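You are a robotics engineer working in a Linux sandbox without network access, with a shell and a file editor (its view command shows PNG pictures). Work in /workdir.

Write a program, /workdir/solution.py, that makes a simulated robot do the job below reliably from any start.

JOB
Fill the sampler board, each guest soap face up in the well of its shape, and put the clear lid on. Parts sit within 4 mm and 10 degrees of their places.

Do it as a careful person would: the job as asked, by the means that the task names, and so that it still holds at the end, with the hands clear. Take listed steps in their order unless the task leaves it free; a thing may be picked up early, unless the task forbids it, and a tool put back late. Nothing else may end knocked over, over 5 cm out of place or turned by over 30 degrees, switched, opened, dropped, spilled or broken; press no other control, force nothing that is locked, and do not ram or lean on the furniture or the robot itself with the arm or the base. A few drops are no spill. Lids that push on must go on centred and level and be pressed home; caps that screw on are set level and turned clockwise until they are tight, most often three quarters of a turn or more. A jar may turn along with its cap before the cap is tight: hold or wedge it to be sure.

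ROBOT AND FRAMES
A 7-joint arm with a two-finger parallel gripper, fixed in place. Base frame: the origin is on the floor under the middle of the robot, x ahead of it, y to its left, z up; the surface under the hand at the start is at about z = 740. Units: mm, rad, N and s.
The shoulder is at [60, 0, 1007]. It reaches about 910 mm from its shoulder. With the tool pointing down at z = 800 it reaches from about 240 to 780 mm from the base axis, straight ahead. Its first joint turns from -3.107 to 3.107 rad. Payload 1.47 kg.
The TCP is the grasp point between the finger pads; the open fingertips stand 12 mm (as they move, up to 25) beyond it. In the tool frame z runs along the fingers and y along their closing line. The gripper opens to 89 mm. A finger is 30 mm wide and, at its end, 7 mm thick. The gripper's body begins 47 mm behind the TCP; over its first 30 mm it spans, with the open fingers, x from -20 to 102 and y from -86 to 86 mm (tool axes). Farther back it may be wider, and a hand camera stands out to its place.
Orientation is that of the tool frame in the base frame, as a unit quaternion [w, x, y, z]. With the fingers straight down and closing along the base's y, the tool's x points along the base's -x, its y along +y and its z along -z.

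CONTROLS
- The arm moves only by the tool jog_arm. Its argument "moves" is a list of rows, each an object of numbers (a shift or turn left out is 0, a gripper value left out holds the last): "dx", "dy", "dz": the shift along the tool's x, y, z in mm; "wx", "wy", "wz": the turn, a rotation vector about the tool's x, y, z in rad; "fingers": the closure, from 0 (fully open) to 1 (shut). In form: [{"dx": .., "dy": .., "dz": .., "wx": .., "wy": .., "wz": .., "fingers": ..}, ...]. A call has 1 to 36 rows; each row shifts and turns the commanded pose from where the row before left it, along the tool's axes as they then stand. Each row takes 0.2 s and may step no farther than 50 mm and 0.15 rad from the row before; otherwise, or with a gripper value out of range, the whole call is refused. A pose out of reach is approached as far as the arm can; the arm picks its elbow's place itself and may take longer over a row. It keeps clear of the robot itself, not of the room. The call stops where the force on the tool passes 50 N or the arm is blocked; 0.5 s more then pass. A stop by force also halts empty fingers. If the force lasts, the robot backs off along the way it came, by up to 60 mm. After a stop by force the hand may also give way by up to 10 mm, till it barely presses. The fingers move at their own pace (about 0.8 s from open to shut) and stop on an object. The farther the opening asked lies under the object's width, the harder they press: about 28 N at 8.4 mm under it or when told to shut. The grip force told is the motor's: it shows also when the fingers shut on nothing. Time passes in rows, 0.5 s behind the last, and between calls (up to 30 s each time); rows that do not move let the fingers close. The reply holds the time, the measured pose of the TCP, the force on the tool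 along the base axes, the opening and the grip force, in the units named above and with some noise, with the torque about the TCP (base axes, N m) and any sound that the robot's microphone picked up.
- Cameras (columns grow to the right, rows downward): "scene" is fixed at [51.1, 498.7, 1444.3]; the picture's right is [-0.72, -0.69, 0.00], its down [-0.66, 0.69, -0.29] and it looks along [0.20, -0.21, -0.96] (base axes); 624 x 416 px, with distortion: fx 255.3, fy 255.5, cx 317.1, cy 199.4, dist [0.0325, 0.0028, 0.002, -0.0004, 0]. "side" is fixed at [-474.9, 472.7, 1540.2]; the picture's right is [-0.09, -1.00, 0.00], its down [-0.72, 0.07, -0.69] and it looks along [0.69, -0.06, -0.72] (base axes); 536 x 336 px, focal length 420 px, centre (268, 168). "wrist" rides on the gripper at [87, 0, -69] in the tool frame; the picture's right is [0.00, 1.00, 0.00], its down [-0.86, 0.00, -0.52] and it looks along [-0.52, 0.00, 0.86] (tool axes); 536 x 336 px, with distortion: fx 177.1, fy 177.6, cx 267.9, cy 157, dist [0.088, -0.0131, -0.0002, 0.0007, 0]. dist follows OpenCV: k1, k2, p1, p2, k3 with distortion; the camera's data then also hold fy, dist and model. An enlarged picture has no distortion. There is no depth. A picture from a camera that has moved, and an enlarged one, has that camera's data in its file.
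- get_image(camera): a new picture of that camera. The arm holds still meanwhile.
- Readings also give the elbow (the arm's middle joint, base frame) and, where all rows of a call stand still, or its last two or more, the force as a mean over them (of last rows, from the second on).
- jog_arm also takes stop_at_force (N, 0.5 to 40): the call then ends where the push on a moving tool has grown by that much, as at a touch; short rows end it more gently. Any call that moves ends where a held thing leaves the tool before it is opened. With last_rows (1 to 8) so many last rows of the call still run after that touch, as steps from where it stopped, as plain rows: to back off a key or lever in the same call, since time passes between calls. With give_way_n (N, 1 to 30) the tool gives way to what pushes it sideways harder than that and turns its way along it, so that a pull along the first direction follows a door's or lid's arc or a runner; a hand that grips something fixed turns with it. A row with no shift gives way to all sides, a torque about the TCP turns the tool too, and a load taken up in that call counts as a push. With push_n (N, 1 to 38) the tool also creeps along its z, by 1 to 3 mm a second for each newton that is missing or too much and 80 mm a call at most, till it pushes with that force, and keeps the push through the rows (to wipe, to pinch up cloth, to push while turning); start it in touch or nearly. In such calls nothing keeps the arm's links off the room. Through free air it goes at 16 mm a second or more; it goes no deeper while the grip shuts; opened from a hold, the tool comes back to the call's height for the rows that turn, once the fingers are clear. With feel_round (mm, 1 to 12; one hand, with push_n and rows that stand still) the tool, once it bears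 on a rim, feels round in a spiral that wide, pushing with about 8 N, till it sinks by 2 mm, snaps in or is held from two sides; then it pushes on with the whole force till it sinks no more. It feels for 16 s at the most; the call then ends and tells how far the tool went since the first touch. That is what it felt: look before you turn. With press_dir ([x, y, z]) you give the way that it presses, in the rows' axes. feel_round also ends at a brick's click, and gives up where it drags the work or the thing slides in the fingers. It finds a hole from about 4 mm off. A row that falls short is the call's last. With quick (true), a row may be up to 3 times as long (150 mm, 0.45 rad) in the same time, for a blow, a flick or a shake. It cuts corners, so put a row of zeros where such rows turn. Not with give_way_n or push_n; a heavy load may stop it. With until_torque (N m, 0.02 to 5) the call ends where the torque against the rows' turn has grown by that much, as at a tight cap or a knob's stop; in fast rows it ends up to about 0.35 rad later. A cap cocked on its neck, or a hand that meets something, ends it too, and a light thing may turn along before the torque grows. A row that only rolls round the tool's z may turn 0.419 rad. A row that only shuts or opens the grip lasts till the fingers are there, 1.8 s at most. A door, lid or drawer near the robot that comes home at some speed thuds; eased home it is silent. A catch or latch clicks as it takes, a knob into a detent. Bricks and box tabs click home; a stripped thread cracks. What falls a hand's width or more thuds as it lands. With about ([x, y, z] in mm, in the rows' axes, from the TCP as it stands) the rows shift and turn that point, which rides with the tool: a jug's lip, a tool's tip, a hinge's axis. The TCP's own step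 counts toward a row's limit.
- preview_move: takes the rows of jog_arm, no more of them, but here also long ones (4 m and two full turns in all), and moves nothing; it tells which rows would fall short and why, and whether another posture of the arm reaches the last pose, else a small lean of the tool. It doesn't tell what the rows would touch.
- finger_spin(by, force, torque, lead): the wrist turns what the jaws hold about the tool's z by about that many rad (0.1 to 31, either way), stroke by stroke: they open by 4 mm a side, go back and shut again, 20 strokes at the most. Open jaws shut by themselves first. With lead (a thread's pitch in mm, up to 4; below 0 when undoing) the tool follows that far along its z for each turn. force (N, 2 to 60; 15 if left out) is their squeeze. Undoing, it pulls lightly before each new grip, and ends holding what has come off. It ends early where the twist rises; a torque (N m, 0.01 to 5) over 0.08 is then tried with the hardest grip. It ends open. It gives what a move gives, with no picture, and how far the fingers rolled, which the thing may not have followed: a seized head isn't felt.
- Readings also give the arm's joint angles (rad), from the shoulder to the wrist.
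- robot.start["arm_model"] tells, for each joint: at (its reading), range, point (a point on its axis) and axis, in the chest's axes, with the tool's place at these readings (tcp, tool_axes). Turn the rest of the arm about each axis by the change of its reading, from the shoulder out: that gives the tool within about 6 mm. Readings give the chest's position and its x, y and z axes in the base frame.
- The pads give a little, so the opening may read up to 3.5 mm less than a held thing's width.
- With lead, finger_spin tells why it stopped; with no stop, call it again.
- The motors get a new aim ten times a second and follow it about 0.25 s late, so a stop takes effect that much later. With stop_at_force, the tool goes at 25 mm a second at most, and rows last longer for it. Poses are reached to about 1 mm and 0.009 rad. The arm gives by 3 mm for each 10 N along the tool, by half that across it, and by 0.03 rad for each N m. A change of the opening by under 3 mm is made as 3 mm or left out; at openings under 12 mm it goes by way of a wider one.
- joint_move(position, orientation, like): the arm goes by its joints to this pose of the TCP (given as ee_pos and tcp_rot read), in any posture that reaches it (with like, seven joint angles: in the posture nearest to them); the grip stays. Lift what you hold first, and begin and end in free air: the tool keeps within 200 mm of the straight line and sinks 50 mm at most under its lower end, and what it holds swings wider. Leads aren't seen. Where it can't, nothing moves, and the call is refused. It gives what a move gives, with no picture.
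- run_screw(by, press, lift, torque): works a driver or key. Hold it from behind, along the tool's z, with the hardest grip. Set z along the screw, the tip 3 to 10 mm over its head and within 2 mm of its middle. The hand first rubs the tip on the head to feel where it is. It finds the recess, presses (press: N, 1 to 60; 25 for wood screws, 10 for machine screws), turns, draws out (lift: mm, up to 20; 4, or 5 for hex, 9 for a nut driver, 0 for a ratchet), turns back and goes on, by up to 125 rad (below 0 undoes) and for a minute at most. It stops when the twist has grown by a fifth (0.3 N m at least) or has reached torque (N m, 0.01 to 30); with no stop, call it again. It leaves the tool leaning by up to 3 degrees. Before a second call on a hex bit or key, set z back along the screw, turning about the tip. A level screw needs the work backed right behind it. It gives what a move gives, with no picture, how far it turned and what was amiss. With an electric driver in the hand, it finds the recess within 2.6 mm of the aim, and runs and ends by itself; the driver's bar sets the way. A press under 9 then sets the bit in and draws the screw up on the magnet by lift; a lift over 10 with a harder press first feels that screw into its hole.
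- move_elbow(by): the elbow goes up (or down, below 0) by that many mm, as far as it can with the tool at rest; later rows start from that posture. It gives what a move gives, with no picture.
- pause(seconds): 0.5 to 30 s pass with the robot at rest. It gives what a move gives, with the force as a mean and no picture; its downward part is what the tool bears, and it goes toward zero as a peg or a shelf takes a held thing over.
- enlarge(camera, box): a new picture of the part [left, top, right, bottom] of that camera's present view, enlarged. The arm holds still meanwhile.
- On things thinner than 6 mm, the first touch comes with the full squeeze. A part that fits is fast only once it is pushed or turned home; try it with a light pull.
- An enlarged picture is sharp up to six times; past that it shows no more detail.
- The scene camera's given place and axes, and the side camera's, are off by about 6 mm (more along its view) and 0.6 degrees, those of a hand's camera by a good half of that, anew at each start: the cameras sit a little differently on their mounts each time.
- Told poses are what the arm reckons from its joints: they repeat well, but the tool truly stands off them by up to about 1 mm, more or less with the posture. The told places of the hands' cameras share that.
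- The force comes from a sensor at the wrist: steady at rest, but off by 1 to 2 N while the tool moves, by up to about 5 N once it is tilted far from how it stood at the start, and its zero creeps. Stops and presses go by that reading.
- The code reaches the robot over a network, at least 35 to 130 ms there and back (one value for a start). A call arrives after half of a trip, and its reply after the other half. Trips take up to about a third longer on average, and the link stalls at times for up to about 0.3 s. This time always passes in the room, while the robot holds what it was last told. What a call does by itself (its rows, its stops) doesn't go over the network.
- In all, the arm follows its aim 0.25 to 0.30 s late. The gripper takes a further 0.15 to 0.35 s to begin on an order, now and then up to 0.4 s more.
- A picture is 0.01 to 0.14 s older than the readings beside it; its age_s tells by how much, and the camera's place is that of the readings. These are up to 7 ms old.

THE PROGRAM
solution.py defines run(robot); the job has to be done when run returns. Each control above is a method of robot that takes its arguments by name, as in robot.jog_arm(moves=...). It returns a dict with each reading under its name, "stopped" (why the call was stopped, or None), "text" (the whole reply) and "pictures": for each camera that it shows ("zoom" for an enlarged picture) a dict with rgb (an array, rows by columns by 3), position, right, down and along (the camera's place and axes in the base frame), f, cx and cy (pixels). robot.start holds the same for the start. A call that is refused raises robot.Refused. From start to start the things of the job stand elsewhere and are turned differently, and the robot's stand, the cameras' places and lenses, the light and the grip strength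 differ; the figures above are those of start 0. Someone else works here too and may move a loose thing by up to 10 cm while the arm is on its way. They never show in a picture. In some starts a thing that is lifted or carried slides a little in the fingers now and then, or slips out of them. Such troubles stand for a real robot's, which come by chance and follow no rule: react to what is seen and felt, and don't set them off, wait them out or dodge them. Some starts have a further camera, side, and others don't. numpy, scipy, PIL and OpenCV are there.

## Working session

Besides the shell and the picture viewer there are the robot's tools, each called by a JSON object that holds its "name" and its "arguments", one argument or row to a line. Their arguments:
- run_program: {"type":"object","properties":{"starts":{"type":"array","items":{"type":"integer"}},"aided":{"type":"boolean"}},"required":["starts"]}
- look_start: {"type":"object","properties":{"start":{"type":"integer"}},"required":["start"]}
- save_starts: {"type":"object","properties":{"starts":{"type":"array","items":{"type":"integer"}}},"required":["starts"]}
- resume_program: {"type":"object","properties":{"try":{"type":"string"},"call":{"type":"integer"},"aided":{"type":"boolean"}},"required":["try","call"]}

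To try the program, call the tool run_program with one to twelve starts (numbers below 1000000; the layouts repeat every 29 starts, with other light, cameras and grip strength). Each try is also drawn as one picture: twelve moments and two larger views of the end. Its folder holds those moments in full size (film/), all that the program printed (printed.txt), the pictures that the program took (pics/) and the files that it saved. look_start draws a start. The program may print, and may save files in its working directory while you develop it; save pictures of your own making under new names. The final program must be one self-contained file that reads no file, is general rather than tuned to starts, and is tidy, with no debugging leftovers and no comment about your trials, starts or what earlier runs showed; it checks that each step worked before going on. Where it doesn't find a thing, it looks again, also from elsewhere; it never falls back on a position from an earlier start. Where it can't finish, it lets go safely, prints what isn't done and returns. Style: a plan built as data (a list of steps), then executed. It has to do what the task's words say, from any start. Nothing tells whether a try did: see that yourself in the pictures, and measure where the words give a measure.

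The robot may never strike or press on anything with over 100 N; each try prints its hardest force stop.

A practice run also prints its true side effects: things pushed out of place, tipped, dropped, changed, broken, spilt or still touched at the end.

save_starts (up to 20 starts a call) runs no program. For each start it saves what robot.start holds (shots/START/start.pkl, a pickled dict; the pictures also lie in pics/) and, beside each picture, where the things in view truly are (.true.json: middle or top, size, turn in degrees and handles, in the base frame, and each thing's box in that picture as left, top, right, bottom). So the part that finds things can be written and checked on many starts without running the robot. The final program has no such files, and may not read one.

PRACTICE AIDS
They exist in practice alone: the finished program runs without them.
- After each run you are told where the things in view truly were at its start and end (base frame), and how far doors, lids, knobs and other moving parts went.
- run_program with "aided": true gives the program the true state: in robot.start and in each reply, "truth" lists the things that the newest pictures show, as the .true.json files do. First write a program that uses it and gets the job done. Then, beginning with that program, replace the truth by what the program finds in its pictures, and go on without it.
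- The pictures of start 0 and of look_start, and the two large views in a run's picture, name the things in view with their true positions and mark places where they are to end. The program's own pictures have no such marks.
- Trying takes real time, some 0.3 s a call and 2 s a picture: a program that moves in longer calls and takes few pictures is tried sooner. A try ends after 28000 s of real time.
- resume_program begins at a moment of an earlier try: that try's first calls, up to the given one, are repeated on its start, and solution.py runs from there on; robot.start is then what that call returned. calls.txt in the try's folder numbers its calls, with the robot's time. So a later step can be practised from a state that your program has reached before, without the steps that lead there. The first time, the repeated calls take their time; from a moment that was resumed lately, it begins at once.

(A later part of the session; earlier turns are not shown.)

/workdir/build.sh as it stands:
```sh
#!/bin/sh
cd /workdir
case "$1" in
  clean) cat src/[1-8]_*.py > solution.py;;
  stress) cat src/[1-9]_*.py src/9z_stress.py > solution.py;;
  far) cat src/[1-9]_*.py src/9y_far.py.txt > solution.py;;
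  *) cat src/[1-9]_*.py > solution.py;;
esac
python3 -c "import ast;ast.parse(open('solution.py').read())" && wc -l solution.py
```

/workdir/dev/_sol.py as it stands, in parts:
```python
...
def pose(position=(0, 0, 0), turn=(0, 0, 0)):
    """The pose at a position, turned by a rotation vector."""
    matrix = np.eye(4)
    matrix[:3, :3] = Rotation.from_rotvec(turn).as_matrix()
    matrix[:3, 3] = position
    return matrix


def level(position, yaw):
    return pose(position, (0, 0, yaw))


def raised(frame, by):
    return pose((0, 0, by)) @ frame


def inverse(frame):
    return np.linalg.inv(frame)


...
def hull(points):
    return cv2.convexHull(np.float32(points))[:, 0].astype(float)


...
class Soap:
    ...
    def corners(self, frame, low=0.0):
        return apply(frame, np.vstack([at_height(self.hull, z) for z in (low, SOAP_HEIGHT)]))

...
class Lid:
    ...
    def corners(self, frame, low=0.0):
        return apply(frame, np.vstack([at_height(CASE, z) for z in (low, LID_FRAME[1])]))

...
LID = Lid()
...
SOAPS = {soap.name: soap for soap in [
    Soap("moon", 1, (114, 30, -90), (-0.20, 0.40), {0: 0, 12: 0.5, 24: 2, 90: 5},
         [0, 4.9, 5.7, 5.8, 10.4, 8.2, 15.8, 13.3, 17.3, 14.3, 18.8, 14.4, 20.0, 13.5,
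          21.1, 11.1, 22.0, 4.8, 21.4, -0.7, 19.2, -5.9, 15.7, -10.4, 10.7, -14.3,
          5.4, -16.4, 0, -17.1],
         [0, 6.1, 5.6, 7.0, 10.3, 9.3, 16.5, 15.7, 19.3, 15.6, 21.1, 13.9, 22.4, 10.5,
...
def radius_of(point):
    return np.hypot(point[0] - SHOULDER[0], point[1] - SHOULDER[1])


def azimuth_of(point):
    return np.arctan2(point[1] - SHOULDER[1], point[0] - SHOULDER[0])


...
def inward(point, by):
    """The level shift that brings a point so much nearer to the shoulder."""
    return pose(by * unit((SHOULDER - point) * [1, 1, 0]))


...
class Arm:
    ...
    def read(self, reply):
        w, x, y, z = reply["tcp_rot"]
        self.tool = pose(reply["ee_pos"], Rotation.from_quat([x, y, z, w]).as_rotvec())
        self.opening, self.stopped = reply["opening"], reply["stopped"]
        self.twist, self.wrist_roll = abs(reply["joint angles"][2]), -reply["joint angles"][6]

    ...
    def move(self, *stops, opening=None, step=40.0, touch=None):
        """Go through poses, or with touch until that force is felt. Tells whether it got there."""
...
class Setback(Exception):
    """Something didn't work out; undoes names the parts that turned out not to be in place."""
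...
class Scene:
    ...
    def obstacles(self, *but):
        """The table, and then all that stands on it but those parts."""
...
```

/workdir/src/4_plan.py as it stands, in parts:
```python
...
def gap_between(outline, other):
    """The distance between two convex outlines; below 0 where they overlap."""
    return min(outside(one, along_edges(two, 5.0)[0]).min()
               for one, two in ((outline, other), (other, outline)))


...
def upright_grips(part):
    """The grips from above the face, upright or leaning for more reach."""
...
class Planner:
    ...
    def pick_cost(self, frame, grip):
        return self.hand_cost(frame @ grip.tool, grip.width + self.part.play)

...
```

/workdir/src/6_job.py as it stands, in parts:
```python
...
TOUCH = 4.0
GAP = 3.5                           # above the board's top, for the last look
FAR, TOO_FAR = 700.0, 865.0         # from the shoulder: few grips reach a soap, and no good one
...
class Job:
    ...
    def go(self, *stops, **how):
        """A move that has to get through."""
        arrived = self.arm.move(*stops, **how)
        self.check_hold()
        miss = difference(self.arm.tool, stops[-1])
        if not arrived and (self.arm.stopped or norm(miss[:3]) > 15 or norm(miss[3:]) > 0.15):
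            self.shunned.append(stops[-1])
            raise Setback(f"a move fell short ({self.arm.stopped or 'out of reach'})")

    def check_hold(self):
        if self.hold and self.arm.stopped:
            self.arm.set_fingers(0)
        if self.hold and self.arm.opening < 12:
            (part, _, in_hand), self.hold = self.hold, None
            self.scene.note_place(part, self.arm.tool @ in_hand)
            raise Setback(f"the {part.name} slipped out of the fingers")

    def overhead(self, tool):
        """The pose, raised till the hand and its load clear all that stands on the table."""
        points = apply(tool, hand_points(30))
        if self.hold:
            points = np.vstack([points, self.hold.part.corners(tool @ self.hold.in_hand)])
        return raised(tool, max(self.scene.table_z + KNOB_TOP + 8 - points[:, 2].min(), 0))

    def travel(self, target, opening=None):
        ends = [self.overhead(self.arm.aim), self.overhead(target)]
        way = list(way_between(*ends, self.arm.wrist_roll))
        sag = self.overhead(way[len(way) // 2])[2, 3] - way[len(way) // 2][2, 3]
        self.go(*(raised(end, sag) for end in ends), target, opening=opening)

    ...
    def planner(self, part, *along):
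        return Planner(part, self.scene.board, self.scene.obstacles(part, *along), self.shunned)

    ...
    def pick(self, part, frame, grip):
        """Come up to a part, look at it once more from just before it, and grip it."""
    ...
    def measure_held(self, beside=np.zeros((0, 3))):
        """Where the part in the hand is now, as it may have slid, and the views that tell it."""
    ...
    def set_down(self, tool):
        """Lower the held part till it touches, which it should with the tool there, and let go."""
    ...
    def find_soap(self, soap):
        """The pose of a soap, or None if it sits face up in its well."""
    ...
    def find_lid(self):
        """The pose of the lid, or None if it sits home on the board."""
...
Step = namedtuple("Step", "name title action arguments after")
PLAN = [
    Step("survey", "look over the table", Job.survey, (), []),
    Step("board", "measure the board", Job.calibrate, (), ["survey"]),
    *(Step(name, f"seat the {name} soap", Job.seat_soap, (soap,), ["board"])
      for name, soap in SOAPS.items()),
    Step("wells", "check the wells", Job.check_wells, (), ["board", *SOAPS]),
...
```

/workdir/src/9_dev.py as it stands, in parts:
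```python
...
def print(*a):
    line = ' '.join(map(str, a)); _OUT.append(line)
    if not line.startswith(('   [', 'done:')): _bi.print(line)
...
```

```bash
cd /workdir && for s in 20 4 17 24; do echo "== $s"; grep -v "fit see_board\|fit shows_seated\|glimpse_board\|panel_evidence\|misfit\|fit_held_soap q 0.[89]\|fit_held.* q 1\|fit_soap_again q 0.[89]\|fit_soap_again q 1\|solve_mount\|measure_again  q 0.9" runs/024_start$s/dev.txt | sed 's/array//g; s/  */ /g' | cut -c1-150; done
```

```text
== 20
done: look over the table
 [4] untwist twist 0.13 roll -0.02 
done: measure the board
 [17] fit_standing_soap oval q 0.79 n 187 face 1.00 [-1.43 -0.84 -0.52] 
 [20] fit find_lid q 0.92 n 442 [ -0.56 -1.06 -0.12 0.11 -0.48 -17.04]
 [20] raking point [868.84 515.86 739.35] r 959 cost 15.6 [704.7 601.2 739.35] yaw 153 tilt 0 
 [22] fit measure_again q 1.00 n 325 [-1.2 -0.96 -0.11 0.51 0.11 -0.04]
 [25] fit measure_again q 1.00 n 279 [-0.71 0.44 -0.28 0.41 0.02 -0.38]
 [25] pick ('lid', ([ 553.82, -210.43, 739.23]), 'tilt 0.83 width 27.8 opening 26.4 roll 2.30 twist 0.39', ([-0.84, -1.16, -0.22, -0.39, 2.74, 2.62]))
 [34] stop: stopped in row 12: the force on the tool changed by as much as was asked; the commanded po [0.0, -0.7, -1.3] 26.4
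 [34] short [ 1.93 0.95 11.87 2.61 -1.22 5.29]
TEST: pushed the oval from 849
done: TEST push
 [40] fit_standing_soap oval q 0.74 n 160 face 1.00 [-1.46 -0.32 -0.26] 
 [40] colour_area 1653 
 [46] fit_fallen_soap oval q 0.84 n 435 [809.65 452.67 736.21] yaw 142 tilt 2 (6.6 s)
 [46] best_move cost 24.6 stop [557.65 402.43 739.35] yaw -140 tilt 0 (3.6 s)
 [49] fit find_lid q 1.00 n 430 [ -0.26 2.88 0.31 -0.76 0.29 -15.62]
 [49] raking point [809.46 452.32 739.35] r 875 cost 6.0 [693.9 480.08 739.35] yaw -179 tilt 0 
 [51] fit measure_again q 1.00 n 235 [-2.16 -0.98 0.01 -0.01 -0.14 1.78]
 [54] fit measure_again q 1.00 n 186 [-0.11 0.11 0.03 -0.02 -0.12 0.41]
 [54] pick ('lid', ([ 556.39, -209.96, 739.66]), 'tilt 0.37 width 27.8 opening 27.6 roll 1.58 twist 0.40', ([-0.72, -0.41, -0.05, 4.35, 0.67, -3.95]))
 [64] stop: stopped in row 10: the force on the tool changed by as much as was asked; the commanded po [0.1, -0.2, -2.1] 27.6
 [64] short [-0.12 -0.57 13.37 1. 4.17 -0.79]
 [69] untwist twist 0.13 roll -0.01 
 [72] fit_standing_soap oval q 0.79 n 128 face 1.00 [ 2.48 3.7 -0.14] 
 [72] best_move cost 12.2 direct 
 [77] pick ('oval', ([736.38, 438.17, 739.21]), 'tilt 0.45 width 31.8 opening 30.8 roll 0.39 twist 0.34', ([ -0.05, -0.29, 0.49, -24.8 , 4.21, 61.17])
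done: TEST seat
calls 86 pics 33 real 194 cpu 24
== 4
done: look over the table
 [4] untwist twist 0.09 roll -0.01 
done: measure the board
 [17] fit_standing_soap triangle q 0.99 n 186 face 1.00 [-3.5 -0.52 -0.21] 
 [20] fit find_lid q 1.00 n 430 [-0.88 -1.02 -0.3 -0.34 -0.55 -3.54]
 [20] raking point [ 976.31 -223.15 740.3 ] r 943 cost 12.9 [ 848.53 -356.93 740.3 ] yaw -134 tilt 0 
 [22] fit measure_again q 1.00 n 326 [-0.25 -0.3 0.45 -0.19 -0.12 -2.13]
 [25] fit measure_again q 1.00 n 279 [ 0.49 -0.32 0.13 -0.07 -0. -0.48]
 [25] pick ('lid', ([ 291.43, -620.34, 740.01]), 'tilt 0.75 width 27.8 opening 27.2 roll -1.71 twist 0.65', ([ 0.12, -0.04, 0.03, -2.14, -4.32, 0.83])
 [34] stop: stopped in row 12: the force on the tool changed by as much as was asked; the commanded po [-0.8, 0.2, -1.6] 27.2
 [34] short [-0.18 -1.43 12.36 -5.48 1.55 5.07]
TEST: pushed the triangle from 833
done: TEST push
 [38] short [ 1.93 -1.98 1.59 4.97 2.6 -6.2 ]
 [40] fit_standing_soap triangle q 0.99 n 199 face 1.00 [-3.59 0.57 -0.3 ] 
 [40] best_move cost 15.6 stop [ 290.46 -421.06 740.3 ] yaw -40 tilt 0 
 [45] pick ('triangle', ([ 900.3 , -180.29, 740.01]), 'tilt 0.83 width 36.7 opening 36.8 roll -1.03 twist 0.21', ([-0.98, -0.18, 0.97, -4.22, -2.72, 3
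 [48] stop: stopped in row 11: the force on the tool changed by as much as was asked; the commanded po [-1.2, 0.5, 0.5] 36.8
 [48] short [ 0.32 -0.96 13.08 -2.19 -2.54 0.8 ]
 [54] fit_standing_soap triangle q 0.97 n 186 face 1.00 [-0.5 0.51 -0.34] 
 [54] best_move cost 0.6 direct 
 [59] pick ('triangle', ([ 291.75, -421.73, 739.96]), 'tilt 0.00 width 36.7 opening 36.8 roll 0.52 twist 0.36', ([-0.05, -0.15, 0.56, 0.49, -3.5 , 0.7
done: TEST seat
calls 68 pics 26 real 139 cpu 11
== 17
done: look over the table
 [4] untwist twist 0.11 roll -0.01 
done: measure the board
 [17] fit_standing_soap triangle q 0.99 n 186 face 1.00 [-2.82 -1.14 -0.03] 
 [20] fit find_lid q 0.93 n 425 [ 1.46 0.59 0.03 0.22 -0.41 -3.09]
 [20] raking point [674.78 699.54 741.02] r 931 cost 24.7 [493.37 735.82 741.02] yaw 169 tilt 0 
 [22] fit measure_again q 1.00 n 339 [-0.51 -0.46 -0.05 0.04 -0.29 -0.86]
 [25] fit measure_again q 1.00 n 300 [-0.31 0.23 0.02 -0.05 -0.24 -1.62]
 [25] pick ('lid', ([ 634.35, -214.63, 741.06]), 'tilt 0.60 width 27.8 opening 27.7 roll -1.85 twist 0.55', ([-0.81, -0.34, -0.08, -1.19, -1.89, 2. ])
 [30] stop: stopped in row 18: the force on the tool changed by as much as was asked; the commanded po [0.6, -0.7, 0.9] 27.2
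 [30] short [-11.84 -14.63 1.53 4.92 -0.2 0.55]
TEST push: a move fell short (out of reach)
 [35] stop: stopped in row 9: the force on the tool changed by as much as was asked; the commanded pos [0.4, -0.4, -1.4] 27.2
 [35] short [-2.2 -0.32 16.76 -1.66 2.18 0.22]
 [40] short [ 3.09 0.65 -0.23 -0.85 -5.77 -4.11]
 [42] fit_standing_soap triangle q 1.00 n 186 face 1.00 [-3.86 -1.35 -0.08] 
 [45] fit find_lid q 0.96 n 439 [-1.46 0.47 -0.21 0.24 -0.44 -2.89]
 [45] raking point [706.87 702.45 741.02] r 955 cost 26.7 [526.35 742.94 741.02] yaw -13 tilt 0 
 [47] fit measure_again q 1.00 n 325 [-0.12 -0.89 0.64 0.17 -0.14 3.08]
 [50] fit measure_again q 1.00 n 301 [ 0.05 0.05 -0.03 0.01 -0.16 -0. ]
 [50] pick ('lid', ([ 564.45, -241.3 , 740.81]), 'tilt 0.75 width 27.8 opening 27.2 roll 2.34 twist 0.09', ([ 0.8 , 0.01, -0.38, -2.22, 2.15, -3.42]))
 [59] stop: stopped in row 9: the force on the tool changed by as much as was asked; the commanded pos [0.5, 0.0, -1.7] 26.9
 [59] short [-1. 0.05 15.37 -1.17 -5.13 -1.47]
TEST: pushed the triangle from 845
done: TEST push
 [65] fit_standing_soap triangle q 0.99 n 208 face 1.00 [-3.64 -2.02 -0.14] 
 [65] best_move cost 17.7 stop [573.36 -82.85 741.02] yaw 180 tilt 0 (2.1 s)
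 [68] fit find_lid q 0.99 n 440 [ 1.84 1.18 -0.06 0.04 -0.3 11.84]
 [68] raking point [666.13 622.99 741.02] r 869 cost 8.7 [727.63 521.29 741.02] yaw -44 tilt 0 
 [70] fit measure_again q 1.00 n 323 [-0.34 -0.71 0.41 -0.04 -0.08 3.89]
 [73] fit measure_again q 1.00 n 284 [-0.46 0.01 0.11 -0.06 -0.03 -0.49]
 [73] pick ('lid', ([ 563.68, -241. , 740.96]), 'tilt 0.60 width 27.8 opening 27.7 roll 2.47 twist 0.27', ([ 0.3 , -0.31, 0.04, 0.78, 0.49, -3.03])) 
 [83] stop: stopped in row 12: the force on the tool changed by as much as was asked; the commanded po [-0.9, 0.5, -1.7] 27.7
 [83] short [-0.19 0.63 11.66 -3.24 -1.87 3.54]
 [88] untwist twist 0.12 roll -0.02 
 [91] fit_standing_soap triangle q 0.97 n 220 face 1.00 [-3.04 -2.93 -0.19] 
 [91] best_move cost 5.4 direct 
 [96] pick ('triangle', ([605.5 , 559.23, 740.83]), 'tilt 0.38 width 36.7 opening 36.7 roll 0.52 twist 0.47', ([ 0.53, -0.01, 0.12, 4.61, 4.39, -4.96]
 [97] stop: stopped in row 16: the held thing left the tool; the commanded pose is now the measured on [0.4, -0.4, 0.2] 0.0
 [97] short [ 0.32 -0.43 -0.89 1.98 -0.82 2.03]
TEST seat: the triangle slipped out of the fingers
 [102] untwist twist 0.09 roll 0.01 
 [105] fit_standing_soap triangle q 0.41 n 187 face 0.54 [-9.52 -8.61 -0.13] 
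 [105] colour_area 1118 
 [111] fit_fallen_soap triangle q 0.96 n 459 [504.56 109.7 760.05] yaw 30 tilt 25 (5.0 s)
 [111] best_move cost 4.8 direct (3.0 s)
 [116] pick ('triangle', ([504.56, 109.7 , 760.05]), 'tilt 0.27 width 36.7 opening 36.7 roll -2.30 twist 0.06', ([-0.77, 0.02, -0.34, 2.61, 1.24, -1.1
done: TEST seat
calls 125 pics 45 real 269 cpu 27
== 24
done: look over the table
done: measure the board
 [21] fit_standing_soap square q 0.86 n 185 face 1.00 [-2.13 -2.24 -0.24] 
 [24] fit find_lid q 1.00 n 442 [ 1.73 2.51 0.27 0.04 -0.17 -16.77]
 [24] raking point [713.93 637.06 740.33] r 913 cost 10.0 [759.48 457.76 740.33] yaw 104 tilt 0 
 [26] fit measure_again q 1.00 n 348 [-0.37 -0.46 0.08 0.15 -0.2 3.46]
 [29] fit measure_again q 1.00 n 305 [ 0.92 0.87 -0.14 0.26 -0.25 1.11]
 [29] pick ('lid', ([ 449.41, -294.47, 740.61]), 'tilt 0.60 width 27.8 opening 27.4 roll 0.76 twist 0.93', ([-0.21, -0.01, -0.24, -2.62, 1.73, -0.34])
 [38] stop: stopped in row 10: the force on the tool changed by as much as was asked; the commanded po [0.5, 0.5, -2.5] 27.4
 [38] short [ 0.53 0.31 11.78 -2.26 -1.53 3.53]
TEST: pushed the square from 803
done: TEST push
 [43] untwist twist 0.13 roll -0.02 
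 [46] fit_standing_soap square q 0.86 n 148 face 1.00 [-0.7 -2.13 -0.17] 
 [46] best_move cost 7.6 stop [528.28 436.25 740.33] yaw 120 tilt 0 
 [51] fit_soap_again q 0.78 n 94 [-0.77 0.69 -0.01 0.07 -0.08 7.86] 
 [51] pick ('square', ([636.38, 598.14, 740.17]), 'tilt 0.53 width 34.0 opening 33.8 roll -0.20 twist 0.03', ([-1.37, -0.3 , 0.48, 1.13, -0.32, -6.64]
 [54] stop: stopped in row 11: the force on the tool changed by as much as was asked; the commanded po [-1.1, -0.4, 0.9] 33.8
 [54] short [-0.13 0.6 12.72 2.13 -4.88 -2.02]
 [60] fit_standing_soap square q 1.00 n 184 face 1.00 [ 1.52 1.93 -0.09] 
 [60] best_move cost 0.7 direct 
 [65] pick ('square', ([528.72, 436.65, 740.25]), 'tilt 0.00 width 34.0 opening 33.8 roll -0.32 twist 0.18', ([-0.45, -0.18, -0.24, -0.98, -1.38, -3.5
done: TEST seat
calls 74 pics 30 real 142 cpu 13
```

```bash
cd /workdir && python3 - <<'EOF'
def sub(f,a,b):
    s=open('src/'+f).read(); assert s.count(a)==1,(f,a,s.count(a)); open('src/'+f,'w').write(s.replace(a,b))
sub('6_job.py','''        arrived = self.arm.move(*stops, **how)
        self.check_hold()
''','''        arrived = self.arm.move(*stops, **how)
        reason = self.arm.stopped or "out of reach"
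        self.check_hold()
''')
sub('6_job.py','''raise Setback(f"a move fell short ({self.arm.stopped or 'out of reach'})")''','''raise Setback(f"a move fell short ({reason})")''')
EOF
cat > src/9y_far.py.txt <<'EOF'


# ======== FAR TEST: with the rest seated, shove the farthest soap outward with the lid ========
_FAR = []; _ORDER = list(PLAN)
def _choose(job):
    sc = job.scene
    _FAR.append(max((s for s in SOAPS.values() if sc.places[s.name]), key=lambda s: radius_of(sc.places[s.name][0])))
    n = _FAR[0].name; others = [k for k in SOAPS if k != n]
    PLAN[:] = [s._replace(after=["push"]) if s.name == n else s for s in PLAN] + [Step("push", "TEST push", _push, (), others)]
def _push(job):
    sc = job.scene; soap = _FAR[0]
    point = job.find_soap(soap)[:3, 3] * [1, 1, 0] + [0, 0, sc.table_z]
    way = min(radius_of(point) + 100, 955) - radius_of(point)
    lid = job.find_lid(); P = job.planner(LID, soap); moves = []
    for side in (0, 25, -25, 45, -45):
        for half in (0, np.pi):
            for off in (0, np.pi / 12, -np.pi / 12):
                line = level(point, azimuth_of(point) + off)
                a, b = (line @ pose((x, side, 0), (0, 0, half)) for x in (-188, -175 + way))
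                swept = hull(np.vstack([LID.corners(a), LID.corners(b)])[:, :2])
                if all(gap_between(swept, t.outline) > 8 for t in P.obstacles[1:]):
                    moves += [(g.cost + abs(side) / 10 + abs(off) * 10 + P.pick_cost(lid, g) + P.pick_cost(b, g), g, a, b) for g in upright_grips(LID) if g.cost == 0]
    if not moves or min(moves, key=first)[0] == np.inf: print('TEST: no room to push'); return
    _, grip, a, b = min(moves, key=first)
    job.pick(LID, lid, grip)
    job.travel(job.overhead(a @ grip.tool)); job.measure_held()
    a, b = (raised(f, GAP) @ inverse(job.hold.in_hand) for f in (a, b))
    job.go(a, step=4, touch=TOUCH)
    job.go(b, inward(point, 10) @ b, step=5, touch=8)
    job.go(job.overhead(job.arm.aim), step=20)
    job.set_down(lid @ grip.tool)
    print('TEST: pushed the', soap.name, 'from', round(radius_of(point)))
    for camera in ('scene', 'side'): sc.first_views.pop(camera, None)
PLAN.insert(2, Step("choose", "TEST choose", _choose, (), ["board"]))
EOF
./build.sh far
```

```text
1964 solution.py
```

{"name": "run_program", "arguments": {
  "starts": [1,20,28,4,17,27]
}}

```text
start 1: the program ran to its end; ended at 431 s after 266 calls; force stops 0; side effects: none; picture: runs/025_start1/film.png
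truly, at the start (base frame, mm): sampler board middle [593.0, 200.0, 750.0], turned 147.0 degrees; heart guest soap middle [386.0, 375.0, 752.0], turned -111.0 degrees; star guest soap middle [606.0, -19.0, 752.0], turned 11.0 degrees; hexagon guest soap middle [491.0, 433.0, 752.0], turned -160.0 degrees; oval guest soap middle [563.0, 570.0, 752.0], turned 83.0 degrees; moon guest soap middle [415.0, -104.0, 752.0], turned 111.0 degrees; clover guest soap middle [608.0, 380.0, 752.0], turned 1.0 degrees; drop guest soap middle [701.0, -48.0, 752.0], turned -100.0 degrees; square guest soap middle [758.0, 418.0, 752.0], turned -4.0 degrees; triangle guest soap middle [398.0, 530.0, 752.0], turned -11.0 degrees; diamond guest soap middle [709.0, 552.0, 752.0], turned 161.0 degrees; clear sampler lid middle [505.0, -307.0, 771.0], turned 43.0 degrees
truly, at the end (base frame, mm): sampler board middle [594.0, 200.0, 750.0], turned 147.0 degrees; heart guest soap middle [674.0, 114.0, 762.0], turned 147.0 degrees; star guest soap middle [626.0, 146.0, 762.0], turned 3.0 degrees; hexagon guest soap middle [578.0, 175.0, 762.0], turned 147.0 degrees; oval guest soap middle [530.0, 206.0, 762.0], turned 147.0 degrees; moon guest soap middle [482.0, 236.0, 762.0], turned 148.0 degrees; clover guest soap middle [706.0, 164.0, 762.0], turned -33.0 degrees; drop guest soap middle [657.0, 194.0, 762.0], turned 147.0 degrees; square guest soap middle [609.0, 226.0, 762.0], turned 147.0 degrees; triangle guest soap middle [567.0, 257.0, 762.0], turned -93.0 degrees; diamond guest soap middle [514.0, 288.0, 762.0], turned 148.0 degrees; clear sampler lid middle [593.0, 201.0, 780.0], turned 147.0 degrees
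TEST: no room to push
calls 266 pics 119 real 373 cpu 35

start 20: the program ran to its end; ended at 503 s after 336 calls; force stops 0; side effects: none; picture: runs/025_start20/film.png
truly, at the start (base frame, mm): sampler board middle [606.0, 60.0, 750.0], turned -179.0 degrees; heart guest soap middle [450.0, 226.0, 752.0], turned -71.0 degrees; star guest soap middle [551.0, -86.0, 752.0], turned -163.0 degrees; hexagon guest soap middle [409.0, 604.0, 752.0], turned -139.0 degrees; oval guest soap middle [777.0, 459.0, 752.0], turned -167.0 degrees; moon guest soap middle [369.0, -27.0, 752.0], turned -35.0 degrees; clover guest soap middle [407.0, 419.0, 752.0], turned -53.0 degrees; drop guest soap middle [359.0, 72.0, 752.0], turned -117.0 degrees; square guest soap middle [534.0, 284.0, 752.0], turned 93.0 degrees; triangle guest soap middle [529.0, 199.0, 752.0], turned 17.0 degrees; diamond guest soap middle [648.0, 227.0, 752.0], turned -8.0 degrees; clear sampler lid middle [554.0, -211.0, 771.0], turned -7.0 degrees
truly, at the end (base frame, mm): sampler board middle [606.0, 60.0, 750.0], turned -179.0 degrees; heart guest soap middle [721.0, 31.0, 762.0], turned -179.0 degrees; star guest soap middle [664.0, 29.0, 762.0], turned -179.0 degrees; hexagon guest soap middle [608.0, 30.0, 762.0], turned -179.0 degrees; oval guest soap middle [550.0, 30.0, 762.0], turned 1.0 degrees; moon guest soap middle [494.0, 29.0, 762.0], turned -179.0 degrees; clover guest soap middle [721.0, 92.0, 762.0], turned -90.0 degrees; drop guest soap middle [663.0, 90.0, 762.0], turned -180.0 degrees; square guest soap middle [607.0, 90.0, 762.0], turned 90.0 degrees; triangle guest soap middle [545.0, 93.0, 762.0], turned 61.0 degrees; diamond guest soap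 middle [492.0, 89.0, 762.0], turned 1.0 degrees; clear sampler lid middle [606.0, 61.0, 780.0], turned -179.0 degrees
seat the moon soap: the moon slipped out of the fingers
seat the star soap: the fingers got no hold of the star
seat the star soap: the fingers got no hold of the star
seat the star soap: the fingers got no hold of the star
seat the hexagon soap: the hexagon slipped out of the fingers
seat the clover soap: the clover slipped out of the fingers
seat the clover soap: the clover slipped out of the fingers
TEST: no room to push
seat the oval soap: the oval slipped out of the fingers
calls 336 pics 140 real 419 cpu 41

start 28: the program ran to its end; ended at 406 s after 249 calls; force stops 0; side effects: none; picture: runs/025_start28/film.png
truly, at the start (base frame, mm): sampler board middle [433.0, 201.0, 750.0], turned -166.0 degrees; heart guest soap middle [609.0, 397.0, 752.0], turned -14.0 degrees; star guest soap middle [699.0, 8.0, 752.0], turned -49.0 degrees; hexagon guest soap middle [427.0, 543.0, 752.0], turned 97.0 degrees; oval guest soap middle [656.0, 599.0, 752.0], turned 74.0 degrees; moon guest soap middle [390.0, 5.0, 752.0], turned 9.0 degrees; clover guest soap middle [402.0, 611.0, 752.0], turned -77.0 degrees; drop guest soap middle [575.0, 10.0, 752.0], turned 133.0 degrees; square guest soap middle [469.0, 372.0, 752.0], turned 147.0 degrees; triangle guest soap middle [417.0, 442.0, 752.0], turned -44.0 degrees; diamond guest soap middle [646.0, 107.0, 752.0], turned -123.0 degrees; clear sampler lid middle [464.0, -187.0, 771.0], turned -142.0 degrees
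truly, at the end (base frame, mm): sampler board middle [433.0, 201.0, 750.0], turned -166.0 degrees; heart guest soap middle [551.0, 199.0, 762.0], turned -167.0 degrees; star guest soap middle [496.0, 186.0, 762.0], turned -22.0 degrees; hexagon guest soap middle [440.0, 171.0, 762.0], turned 74.0 degrees; oval guest soap middle [384.0, 158.0, 762.0], turned -166.0 degrees; moon guest soap middle [329.0, 145.0, 762.0], turned -166.0 degrees; clover guest soap middle [536.0, 256.0, 762.0], turned -77.0 degrees; drop guest soap middle [482.0, 242.0, 762.0], turned -167.0 degrees; square guest soap middle [426.0, 230.0, 762.0], turned 103.0 degrees; triangle guest soap middle [374.0, 220.0, 762.0], turned -47.0 degrees; diamond guest soap middle [315.0, 203.0, 762.0], turned 14.0 degrees; clear sampler lid middle [433.0, 200.0, 780.0], turned 14.0 degrees
seat the diamond soap: the diamond is not where it was
TEST: no room to push
calls 249 pics 113 real 362 cpu 36

start 4: the program ran to its end; ended at 358 s after 236 calls; force stops 0; side effects: none; picture: runs/025_start4/film.png
truly, at the start (base frame, mm): sampler board middle [434.0, -302.0, 750.0], turned -52.0 degrees; heart guest soap middle [636.0, -100.0, 752.0], turned 128.0 degrees; star guest soap middle [401.0, -474.0, 752.0], turned 60.0 degrees; hexagon guest soap middle [621.0, -275.0, 752.0], turned -4.0 degrees; oval guest soap middle [722.0, 2.0, 752.0], turned 17.0 degrees; moon guest soap middle [266.0, -319.0, 752.0], turned -99.0 degrees; clover guest soap middle [534.0, 16.0, 752.0], turned 46.0 degrees; drop guest soap middle [191.0, -355.0, 752.0], turned -38.0 degrees; square guest soap middle [507.0, -123.0, 752.0], turned -171.0 degrees; triangle guest soap middle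 [870.0, -192.0, 752.0], turned -22.0 degrees; diamond guest soap middle [632.0, 48.0, 752.0], turned 75.0 degrees; clear sampler lid middle [291.0, -620.0, 771.0], turned 148.0 degrees
truly, at the end (base frame, mm): sampler board middle [434.0, -302.0, 750.0], turned -52.0 degrees; heart guest soap middle [388.0, -195.0, 762.0], turned -53.0 degrees; star guest soap middle [422.0, -238.0, 762.0], turned 92.0 degrees; hexagon guest soap middle [459.0, -285.0, 762.0], turned 7.0 degrees; oval guest soap middle [493.0, -329.0, 762.0], turned 128.0 degrees; moon guest soap middle [527.0, -373.0, 762.0], turned -53.0 degrees; clover guest soap middle [341.0, -231.0, 762.0], turned 37.0 degrees; drop guest soap middle [377.0, -275.0, 762.0], turned -52.0 degrees; square guest soap middle [411.0, -321.0, 762.0], turned 127.0 degrees; triangle guest soap middle [450.0, -363.0, 762.0], turned -52.0 degrees; diamond guest soap middle [480.0, -412.0, 762.0], turned -52.0 degrees; clear sampler lid middle [435.0, -303.0, 780.0], turned -52.0 degrees
TEST: no room to push
calls 236 pics 108 real 323 cpu 26

start 17: the program ran to its end; ended at 324 s after 220 calls; force stops 0; side effects: none; picture: runs/025_start17/film.png
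truly, at the start (base frame, mm): sampler board middle [530.0, 157.0, 750.0], turned -89.0 degrees; heart guest soap middle [391.0, 450.0, 752.0], turned -32.0 degrees; star guest soap middle [700.0, 45.0, 752.0], turned -19.0 degrees; hexagon guest soap middle [388.0, 253.0, 752.0], turned 76.0 degrees; oval guest soap middle [646.0, 289.0, 752.0], turned 29.0 degrees; moon guest soap middle [376.0, 74.0, 752.0], turned -167.0 degrees; clover guest soap middle [407.0, 530.0, 752.0], turned -48.0 degrees; drop guest soap middle [396.0, -10.0, 752.0], turned 54.0 degrees; square guest soap middle [511.0, 391.0, 752.0], turned -130.0 degrees; triangle guest soap middle [602.0, 623.0, 752.0], turned -16.0 degrees; diamond guest soap middle [655.0, 169.0, 752.0], turned -54.0 degrees; clear sampler lid middle [634.0, -213.0, 771.0], turned -164.0 degrees
truly, at the end (base frame, mm): sampler board middle [530.0, 157.0, 750.0], turned -90.0 degrees; heart guest soap middle [559.0, 271.0, 762.0], turned -89.0 degrees; star guest soap middle [561.0, 216.0, 762.0], turned -17.0 degrees; hexagon guest soap middle [561.0, 158.0, 762.0], turned 30.0 degrees; oval guest soap middle [562.0, 100.0, 762.0], turned 91.0 degrees; moon guest soap middle [562.0, 44.0, 762.0], turned -90.0 degrees; clover guest soap middle [500.0, 271.0, 762.0], turned -89.0 degrees; drop guest soap middle [500.0, 214.0, 762.0], turned -89.0 degrees; square guest soap middle [500.0, 158.0, 762.0], turned -180.0 degrees; triangle guest soap middle [499.0, 105.0, 762.0], turned 32.0 degrees; diamond guest soap middle [501.0, 43.0, 762.0], turned -90.0 degrees; clear sampler lid middle [531.0, 157.0, 780.0], turned -90.0 degrees
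TEST: no room to push
calls 220 pics 102 real 294 cpu 23

start 27: the program ran to its end; ended at 462 s after 274 calls; force stops 0; side effects: none; picture: runs/025_start27/film.png
truly, at the start (base frame, mm): sampler board middle [562.0, -26.0, 750.0], turned -169.0 degrees; heart guest soap middle [545.0, 125.0, 752.0], turned -161.0 degrees; star guest soap middle [330.0, -52.0, 752.0], turned 118.0 degrees; hexagon guest soap middle [696.0, 404.0, 752.0], turned 106.0 degrees; oval guest soap middle [422.0, 327.0, 752.0], turned 1.0 degrees; moon guest soap middle [431.0, 241.0, 752.0], turned 8.0 degrees; clover guest soap middle [311.0, 190.0, 752.0], turned 38.0 degrees; drop guest soap middle [626.0, -209.0, 752.0], turned 102.0 degrees; square guest soap middle [777.0, 357.0, 752.0], turned 174.0 degrees; triangle guest soap middle [707.0, 295.0, 752.0], turned -85.0 degrees; diamond guest soap middle [557.0, 322.0, 752.0], turned 37.0 degrees; clear sampler lid middle [404.0, -319.0, 771.0], turned -58.0 degrees
truly, at the end (base frame, mm): sampler board middle [562.0, -26.0, 750.0], turned -169.0 degrees; heart guest soap middle [679.0, -34.0, 762.0], turned -169.0 degrees; star guest soap middle [622.0, -46.0, 762.0], turned 119.0 degrees; hexagon guest soap middle [568.0, -56.0, 762.0], turned 131.0 degrees; oval guest soap middle [512.0, -67.0, 762.0], turned -170.0 degrees; moon guest soap middle [457.0, -77.0, 762.0], turned -169.0 degrees; clover guest soap middle [669.0, 24.0, 762.0], turned 11.0 degrees; drop guest soap middle [613.0, 13.0, 762.0], turned -170.0 degrees; square guest soap middle [556.0, 3.0, 762.0], turned 11.0 degrees; triangle guest soap middle [505.0, -4.0, 762.0], turned -50.0 degrees; diamond guest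 soap middle [445.0, -18.0, 762.0], turned 11.0 degrees; clear sampler lid middle [562.0, -26.0, 780.0], turned 11.0 degrees
TEST: pushed the square from 801
calls 274 pics 119 real 407 cpu 33
```

```bash
cd /workdir && grep -v "fit see_board\|fit shows_seated\|glimpse_board\|panel_evidence\|misfit\|fit_held_soap q 0.[89]\|fit_held.* q 1\|solve_mount" runs/025_start20/dev.txt | sed 's/array//g; s/  */ /g' | cut -c1-190 | head -60; echo; grep -A40 "TEST: pushed" runs/025_start27/dev.txt | grep -v "fit see_board\|fit shows_seated\|glimpse_board\|panel_evidence\|misfit" | sed 's/array//g; s/  */ /g' | cut -c1-160
```

```text
done: look over the table
 [4] untwist twist 0.14 roll -0.02 
done: measure the board
done: TEST choose
 [17] fit_standing_soap moon q 0.99 n 198 face 1.00 [ 0.51 -1.35 0.3 ] 
 [17] best_move cost 2.3 direct 
 [19] fit_soap_again q 0.92 n 204 [ 0.78 -2.93 0.86 -0.05 0.06 -0.2 ] 
 [22] fit_soap_again q 0.94 n 198 [ 0.1 -0.03 0.65 -0.12 -0.03 7.5 ] 
 [22] pick ('moon', ([370.22, -27.14, 739.52]), 'tilt 0.00 width 44.0 opening 44.0 roll 2.05 twist 1.34', ([-0.26, -0.5 , -1.22, 0.77, 0.09, -5.06])) 
 [23] stop: stopped in row 7: the held thing left the tool; the commanded pose is now the measured one [0.6, 0.0, 0.1] 0.0
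 [23] short [ -85.12 -47.15 -0.8 2.82 -2.03 1930.23]
seat the moon soap: the moon slipped out of the fingers
 [28] untwist twist 0.10 roll -0.01 
 [31] fit_standing_soap moon q 0.94 n 205 face 1.00 [ 2.05 -0.25 0.15] 
 [31] best_move cost 1.7 direct 
 [33] fit_soap_again q 0.97 n 204 [ 1.48 -1.62 0.54 -0. 0.09 -6.3 ] 
 [36] fit_soap_again q 0.98 n 200 [-0.27 0.01 0.2 -0.21 0.07 11.64] 
 [36] pick ('moon', ([386.6 , -20.89, 739.37]), 'tilt 0.00 width 44.0 opening 44.0 roll 2.26 twist 0.29', ([ 0.98, -0.24, -0.31, -3.81, 3.89, -11.13])) 
 [42] stop: stopped in row 12: the force on the tool changed by as much as was asked; the commanded po [0.1, -0.2, 0.8] 44.0
 [42] short [ 0.04 -0.28 -0.21 -2.99 3.09 3.61]
done: seat the moon soap
 [49] fit_standing_soap star q 0.95 n 192 face 1.00 [-0.38 -0.21 -0.12] 
 [49] best_move cost 0.6 direct 
 [51] fit_soap_again q 0.99 n 195 [-0.17 -0.21 0.26 -0.01 0.07 -2.33] 
 [52] stop: stopped in row 5: the force on the tool changed by as much as was asked; the commanded pos [0.3, 0.5, 1.8] 48.8
 [52] short [ 0.53 -0.71 16.28 -7.44 -5.23 -1.23]
seat the star soap: the fingers got no hold of the star
 [59] fit_standing_soap star q 1.00 n 197 face 1.00 [-0.48 -0.18 0.04] 
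 [59] best_move cost 0.6 direct 
 [61] fit_soap_again q 0.96 n 195 [0.01 0.28 0.07 0.05 0.19 0.89] 
 [62] stop: stopped in row 5: the force on the tool changed by as much as was asked; the commanded pos [-0.2, 1.0, 2.4] 48.8
 [62] short [ 0.82 1.03 16.51 0.25 1.7 4.24]
seat the star soap: the fingers got no hold of the star
 [69] fit_standing_soap star q 0.98 n 192 face 1.00 [-0.33 0.05 -0.05] 
 [69] best_move cost 0.7 direct 
 [71] fit_soap_again q 0.93 n 193 [0.21 0.32 0.19 0.08 0.17 0.15] 
 [72] stop: stopped in row 4: the force on the tool changed by as much as was asked; the commanded pos [-0.2, 0.2, 1.1] 48.8
 [72] short [ 0.43 -0.19 16.99 -6.49 -3.68 1.59]
seat the star soap: the fingers got no hold of the star
 [79] fit_standing_soap triangle q 0.98 n 187 face 1.00 [ 1.14 0.42 -0.21] 
 [79] best_move cost 0.7 direct 
 [81] fit_soap_again q 0.99 n 187 [-0.5 -0.56 -0.09 0.05 -0.04 4.01] 
 [84] fit_soap_again q 0.96 n 178 [-0.26 0.67 -0.28 0.14 -0.18 -6.6 ] 
 [84] pick ('triangle', ([529.57, 193.97, 739.01]), 'tilt 0.00 width 36.7 opening 36.8 roll -0.16 twist 0.10', ([-0.54, -0.11, 1.2 , -4.85, 1.02, 0.81])) 
 [89] fit_held_soap q 0.79 n 178 [ 0.08 -0.04 -0.08 2.5 -0.91 -0.28] 
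 [90] stop: stopped in row 12: the force on the tool changed by as much as was asked; the commanded po [0.0, -0.2, 0.7] 36.8
 [90] short [-0.08 -0.05 1.39 -3.12 -0.14 -3.94]
done: seat the triangle soap
 [97] fit_standing_soap heart q 0.99 n 180 face 1.00 [-3.3 -0.14 -0.13] 
 [97] best_move cost 0.9 direct 
 [99] fit_soap_again q 1.00 n 184 [ 0.03 -0.12 0. 0.37 -0.12 -1.07] 
 [102] fit_soap_again q 0.98 n 158 [-0.05 -0.08 0.05 0.34 -0.09 -7.78] 
 [102] pick ('heart', ([449.76, 225.76, 739.09]), 'tilt 0.00 width 35.7 opening 35.6 roll 0.42 twist 0.25', ([-0.85, -0.15, 0.5 , -1.52, -4.33, 8.33])) 
done: seat the heart soap
 [114] fit_standing_soap hexagon q 0.99 n 186 face 0.98 [-0.28 -0.57 -0.45] 
 [114] best_move cost 0.7 direct 
 [116] fit_soap_again q 0.96 n 186 [ 0.08 -0.33 -0.56 -0.17 0.12 3.38] 
 [119] fit_soap_again q 0.96 n 159 [-0.34 -0.16 -0.19 -0.03 -0.01 2.64] 
 [119] pick ('hexagon', ([408.27, 602.64, 738.77]), 'tilt 0.00 width 36.4 opening 36.4 roll 0.05 twist 0.34', ([-0.56, -0.29, 0.81, 0.27, -0.59, -2.07])) 
 [120] stop: stopped in row 11: the held thing left the tool; the commanded pose is now the measured on [-0.2, 0.1, 0.2] 4.0

TEST: pushed the square from 801
done: TEST push
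 [205] fit_standing_soap square q 0.16 n 185 face 0.00 [ 9.08 8.04 -0.01] 
 [205] colour_area 0 
 [210] fit_standing_soap square q 0.94 n 185 face 1.00 [-2.68 -1.16 -0.23] 
 [210] best_move cost inf direct (2.6 s)
 [213] fit find_lid q 1.00 n 442 [-1.96 0.93 0.1 0.19 0.12 3.9 ]
 [213] raking point [849.45 413.24 741.12] r 891 cost 5.3 [762.54 332.17 741.12] yaw -122 tilt 0 
 [215] fit measure_again q 1.00 n 323 [-0.2 -0.75 0.09 -0.11 -0.08 -0.22]
 [218] fit measure_again q 1.00 n 272 [ 0.75 -0.12 -0.04 -0.14 -0.13 -0.84]
 [218] pick ('lid', ([ 404.93, -320.19, 741.21]), 'tilt 0.37 width 27.8 opening 27.6 roll -1.89 twist 0.21', ([-0.47, -0.3 , -0.1 , 3.74, -0.72, 1.64])) 
 [221] fit_held_lid q 1.00 n 303 [-0.2 0.39 -0.01 1.15 2.42 1.66] 
 [228] stop: stopped in row 11: the force on the tool changed by as much as was asked; the commanded po [0.0, -0.3, -2.1] 27.6
 [228] short [ 0.72 -0.53 12.2 0.59 0.15 -1.26]
 [233] untwist twist 0.14 roll -0.01 
 [236] fit_standing_soap square q 0.98 n 202 face 1.00 [-4.45 -1.16 -0.21] 
 [236] best_move cost 8.5 direct 
 [238] fit_soap_again q 0.94 n 158 [-0.39 0.34 -0.53 0.06 -0.01 2.11] 
 [241] fit_soap_again q 0.87 n 95 [ 1.49 -0.95 -0.21 0.02 -0.02 -5.12] 
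 [241] pick ('square', ([778.21, 365.82, 740.91]), 'tilt 0.45 width 34.0 opening 34.0 roll 0.62 twist 0.39', ([-0.23, -0.01, 0.64, 3.9 , -3. , 1.44])) 
 [243] fit_held_soap q 1.00 n 95 [ 0.04 -0.03 0.16 -0.63 10.75 -0.3 ] 
 [246] fit_held_soap q 0.98 n 95 [-0.04 0.02 0.1 -0.49 3.89 -0.32] 
done: seat the square soap
```

```bash
cd /workdir && cat build.sh && wc -l src/* && ls runs | tail -30 && cat runs/025_start20/printed.txt | head -80
```

```text
#!/bin/sh
cd /workdir
case "$1" in
  clean) cat src/[1-8]_*.py > solution.py;;
  stress) cat src/[1-9]_*.py src/9z_stress.py > solution.py;;
  far) cat src/[1-9]_*.py src/9y_far.py.txt > solution.py;;
  *) cat src/[1-9]_*.py > solution.py;;
esac
python3 -c "import ast;ast.parse(open('solution.py').read())" && wc -l solution.py
  271 src/1_parts.py
  572 src/2_vision.py
  176 src/3_arm.py
  210 src/4_plan.py
  154 src/5_scene.py
  457 src/6_job.py
   90 src/9_dev.py
   34 src/9y_far.py.txt
   60 src/9z_stress.py
 2024 total
020_start108
020_start109
020_start110
020_start111
021_start5013
021_start5014
021_start5015
021_start5016
021_start5017
021_start5018
021_start5019
021_start5020
021_start5021
021_start5022
021_start5023
021_start5024
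022_start5021
023_start5021
024_start1
024_start17
024_start20
024_start24
024_start28
024_start4
025_start1
025_start17
025_start20
025_start27
025_start28
025_start4
seat the moon soap: the moon slipped out of the fingers
seat the star soap: the fingers got no hold of the star
seat the star soap: the fingers got no hold of the star
seat the star soap: the fingers got no hold of the star
seat the hexagon soap: the hexagon slipped out of the fingers
seat the clover soap: the clover slipped out of the fingers
seat the clover soap: the clover slipped out of the fingers
TEST: no room to push
seat the oval soap: the oval slipped out of the fingers
calls 336 pics 140 real 419 cpu 41
```

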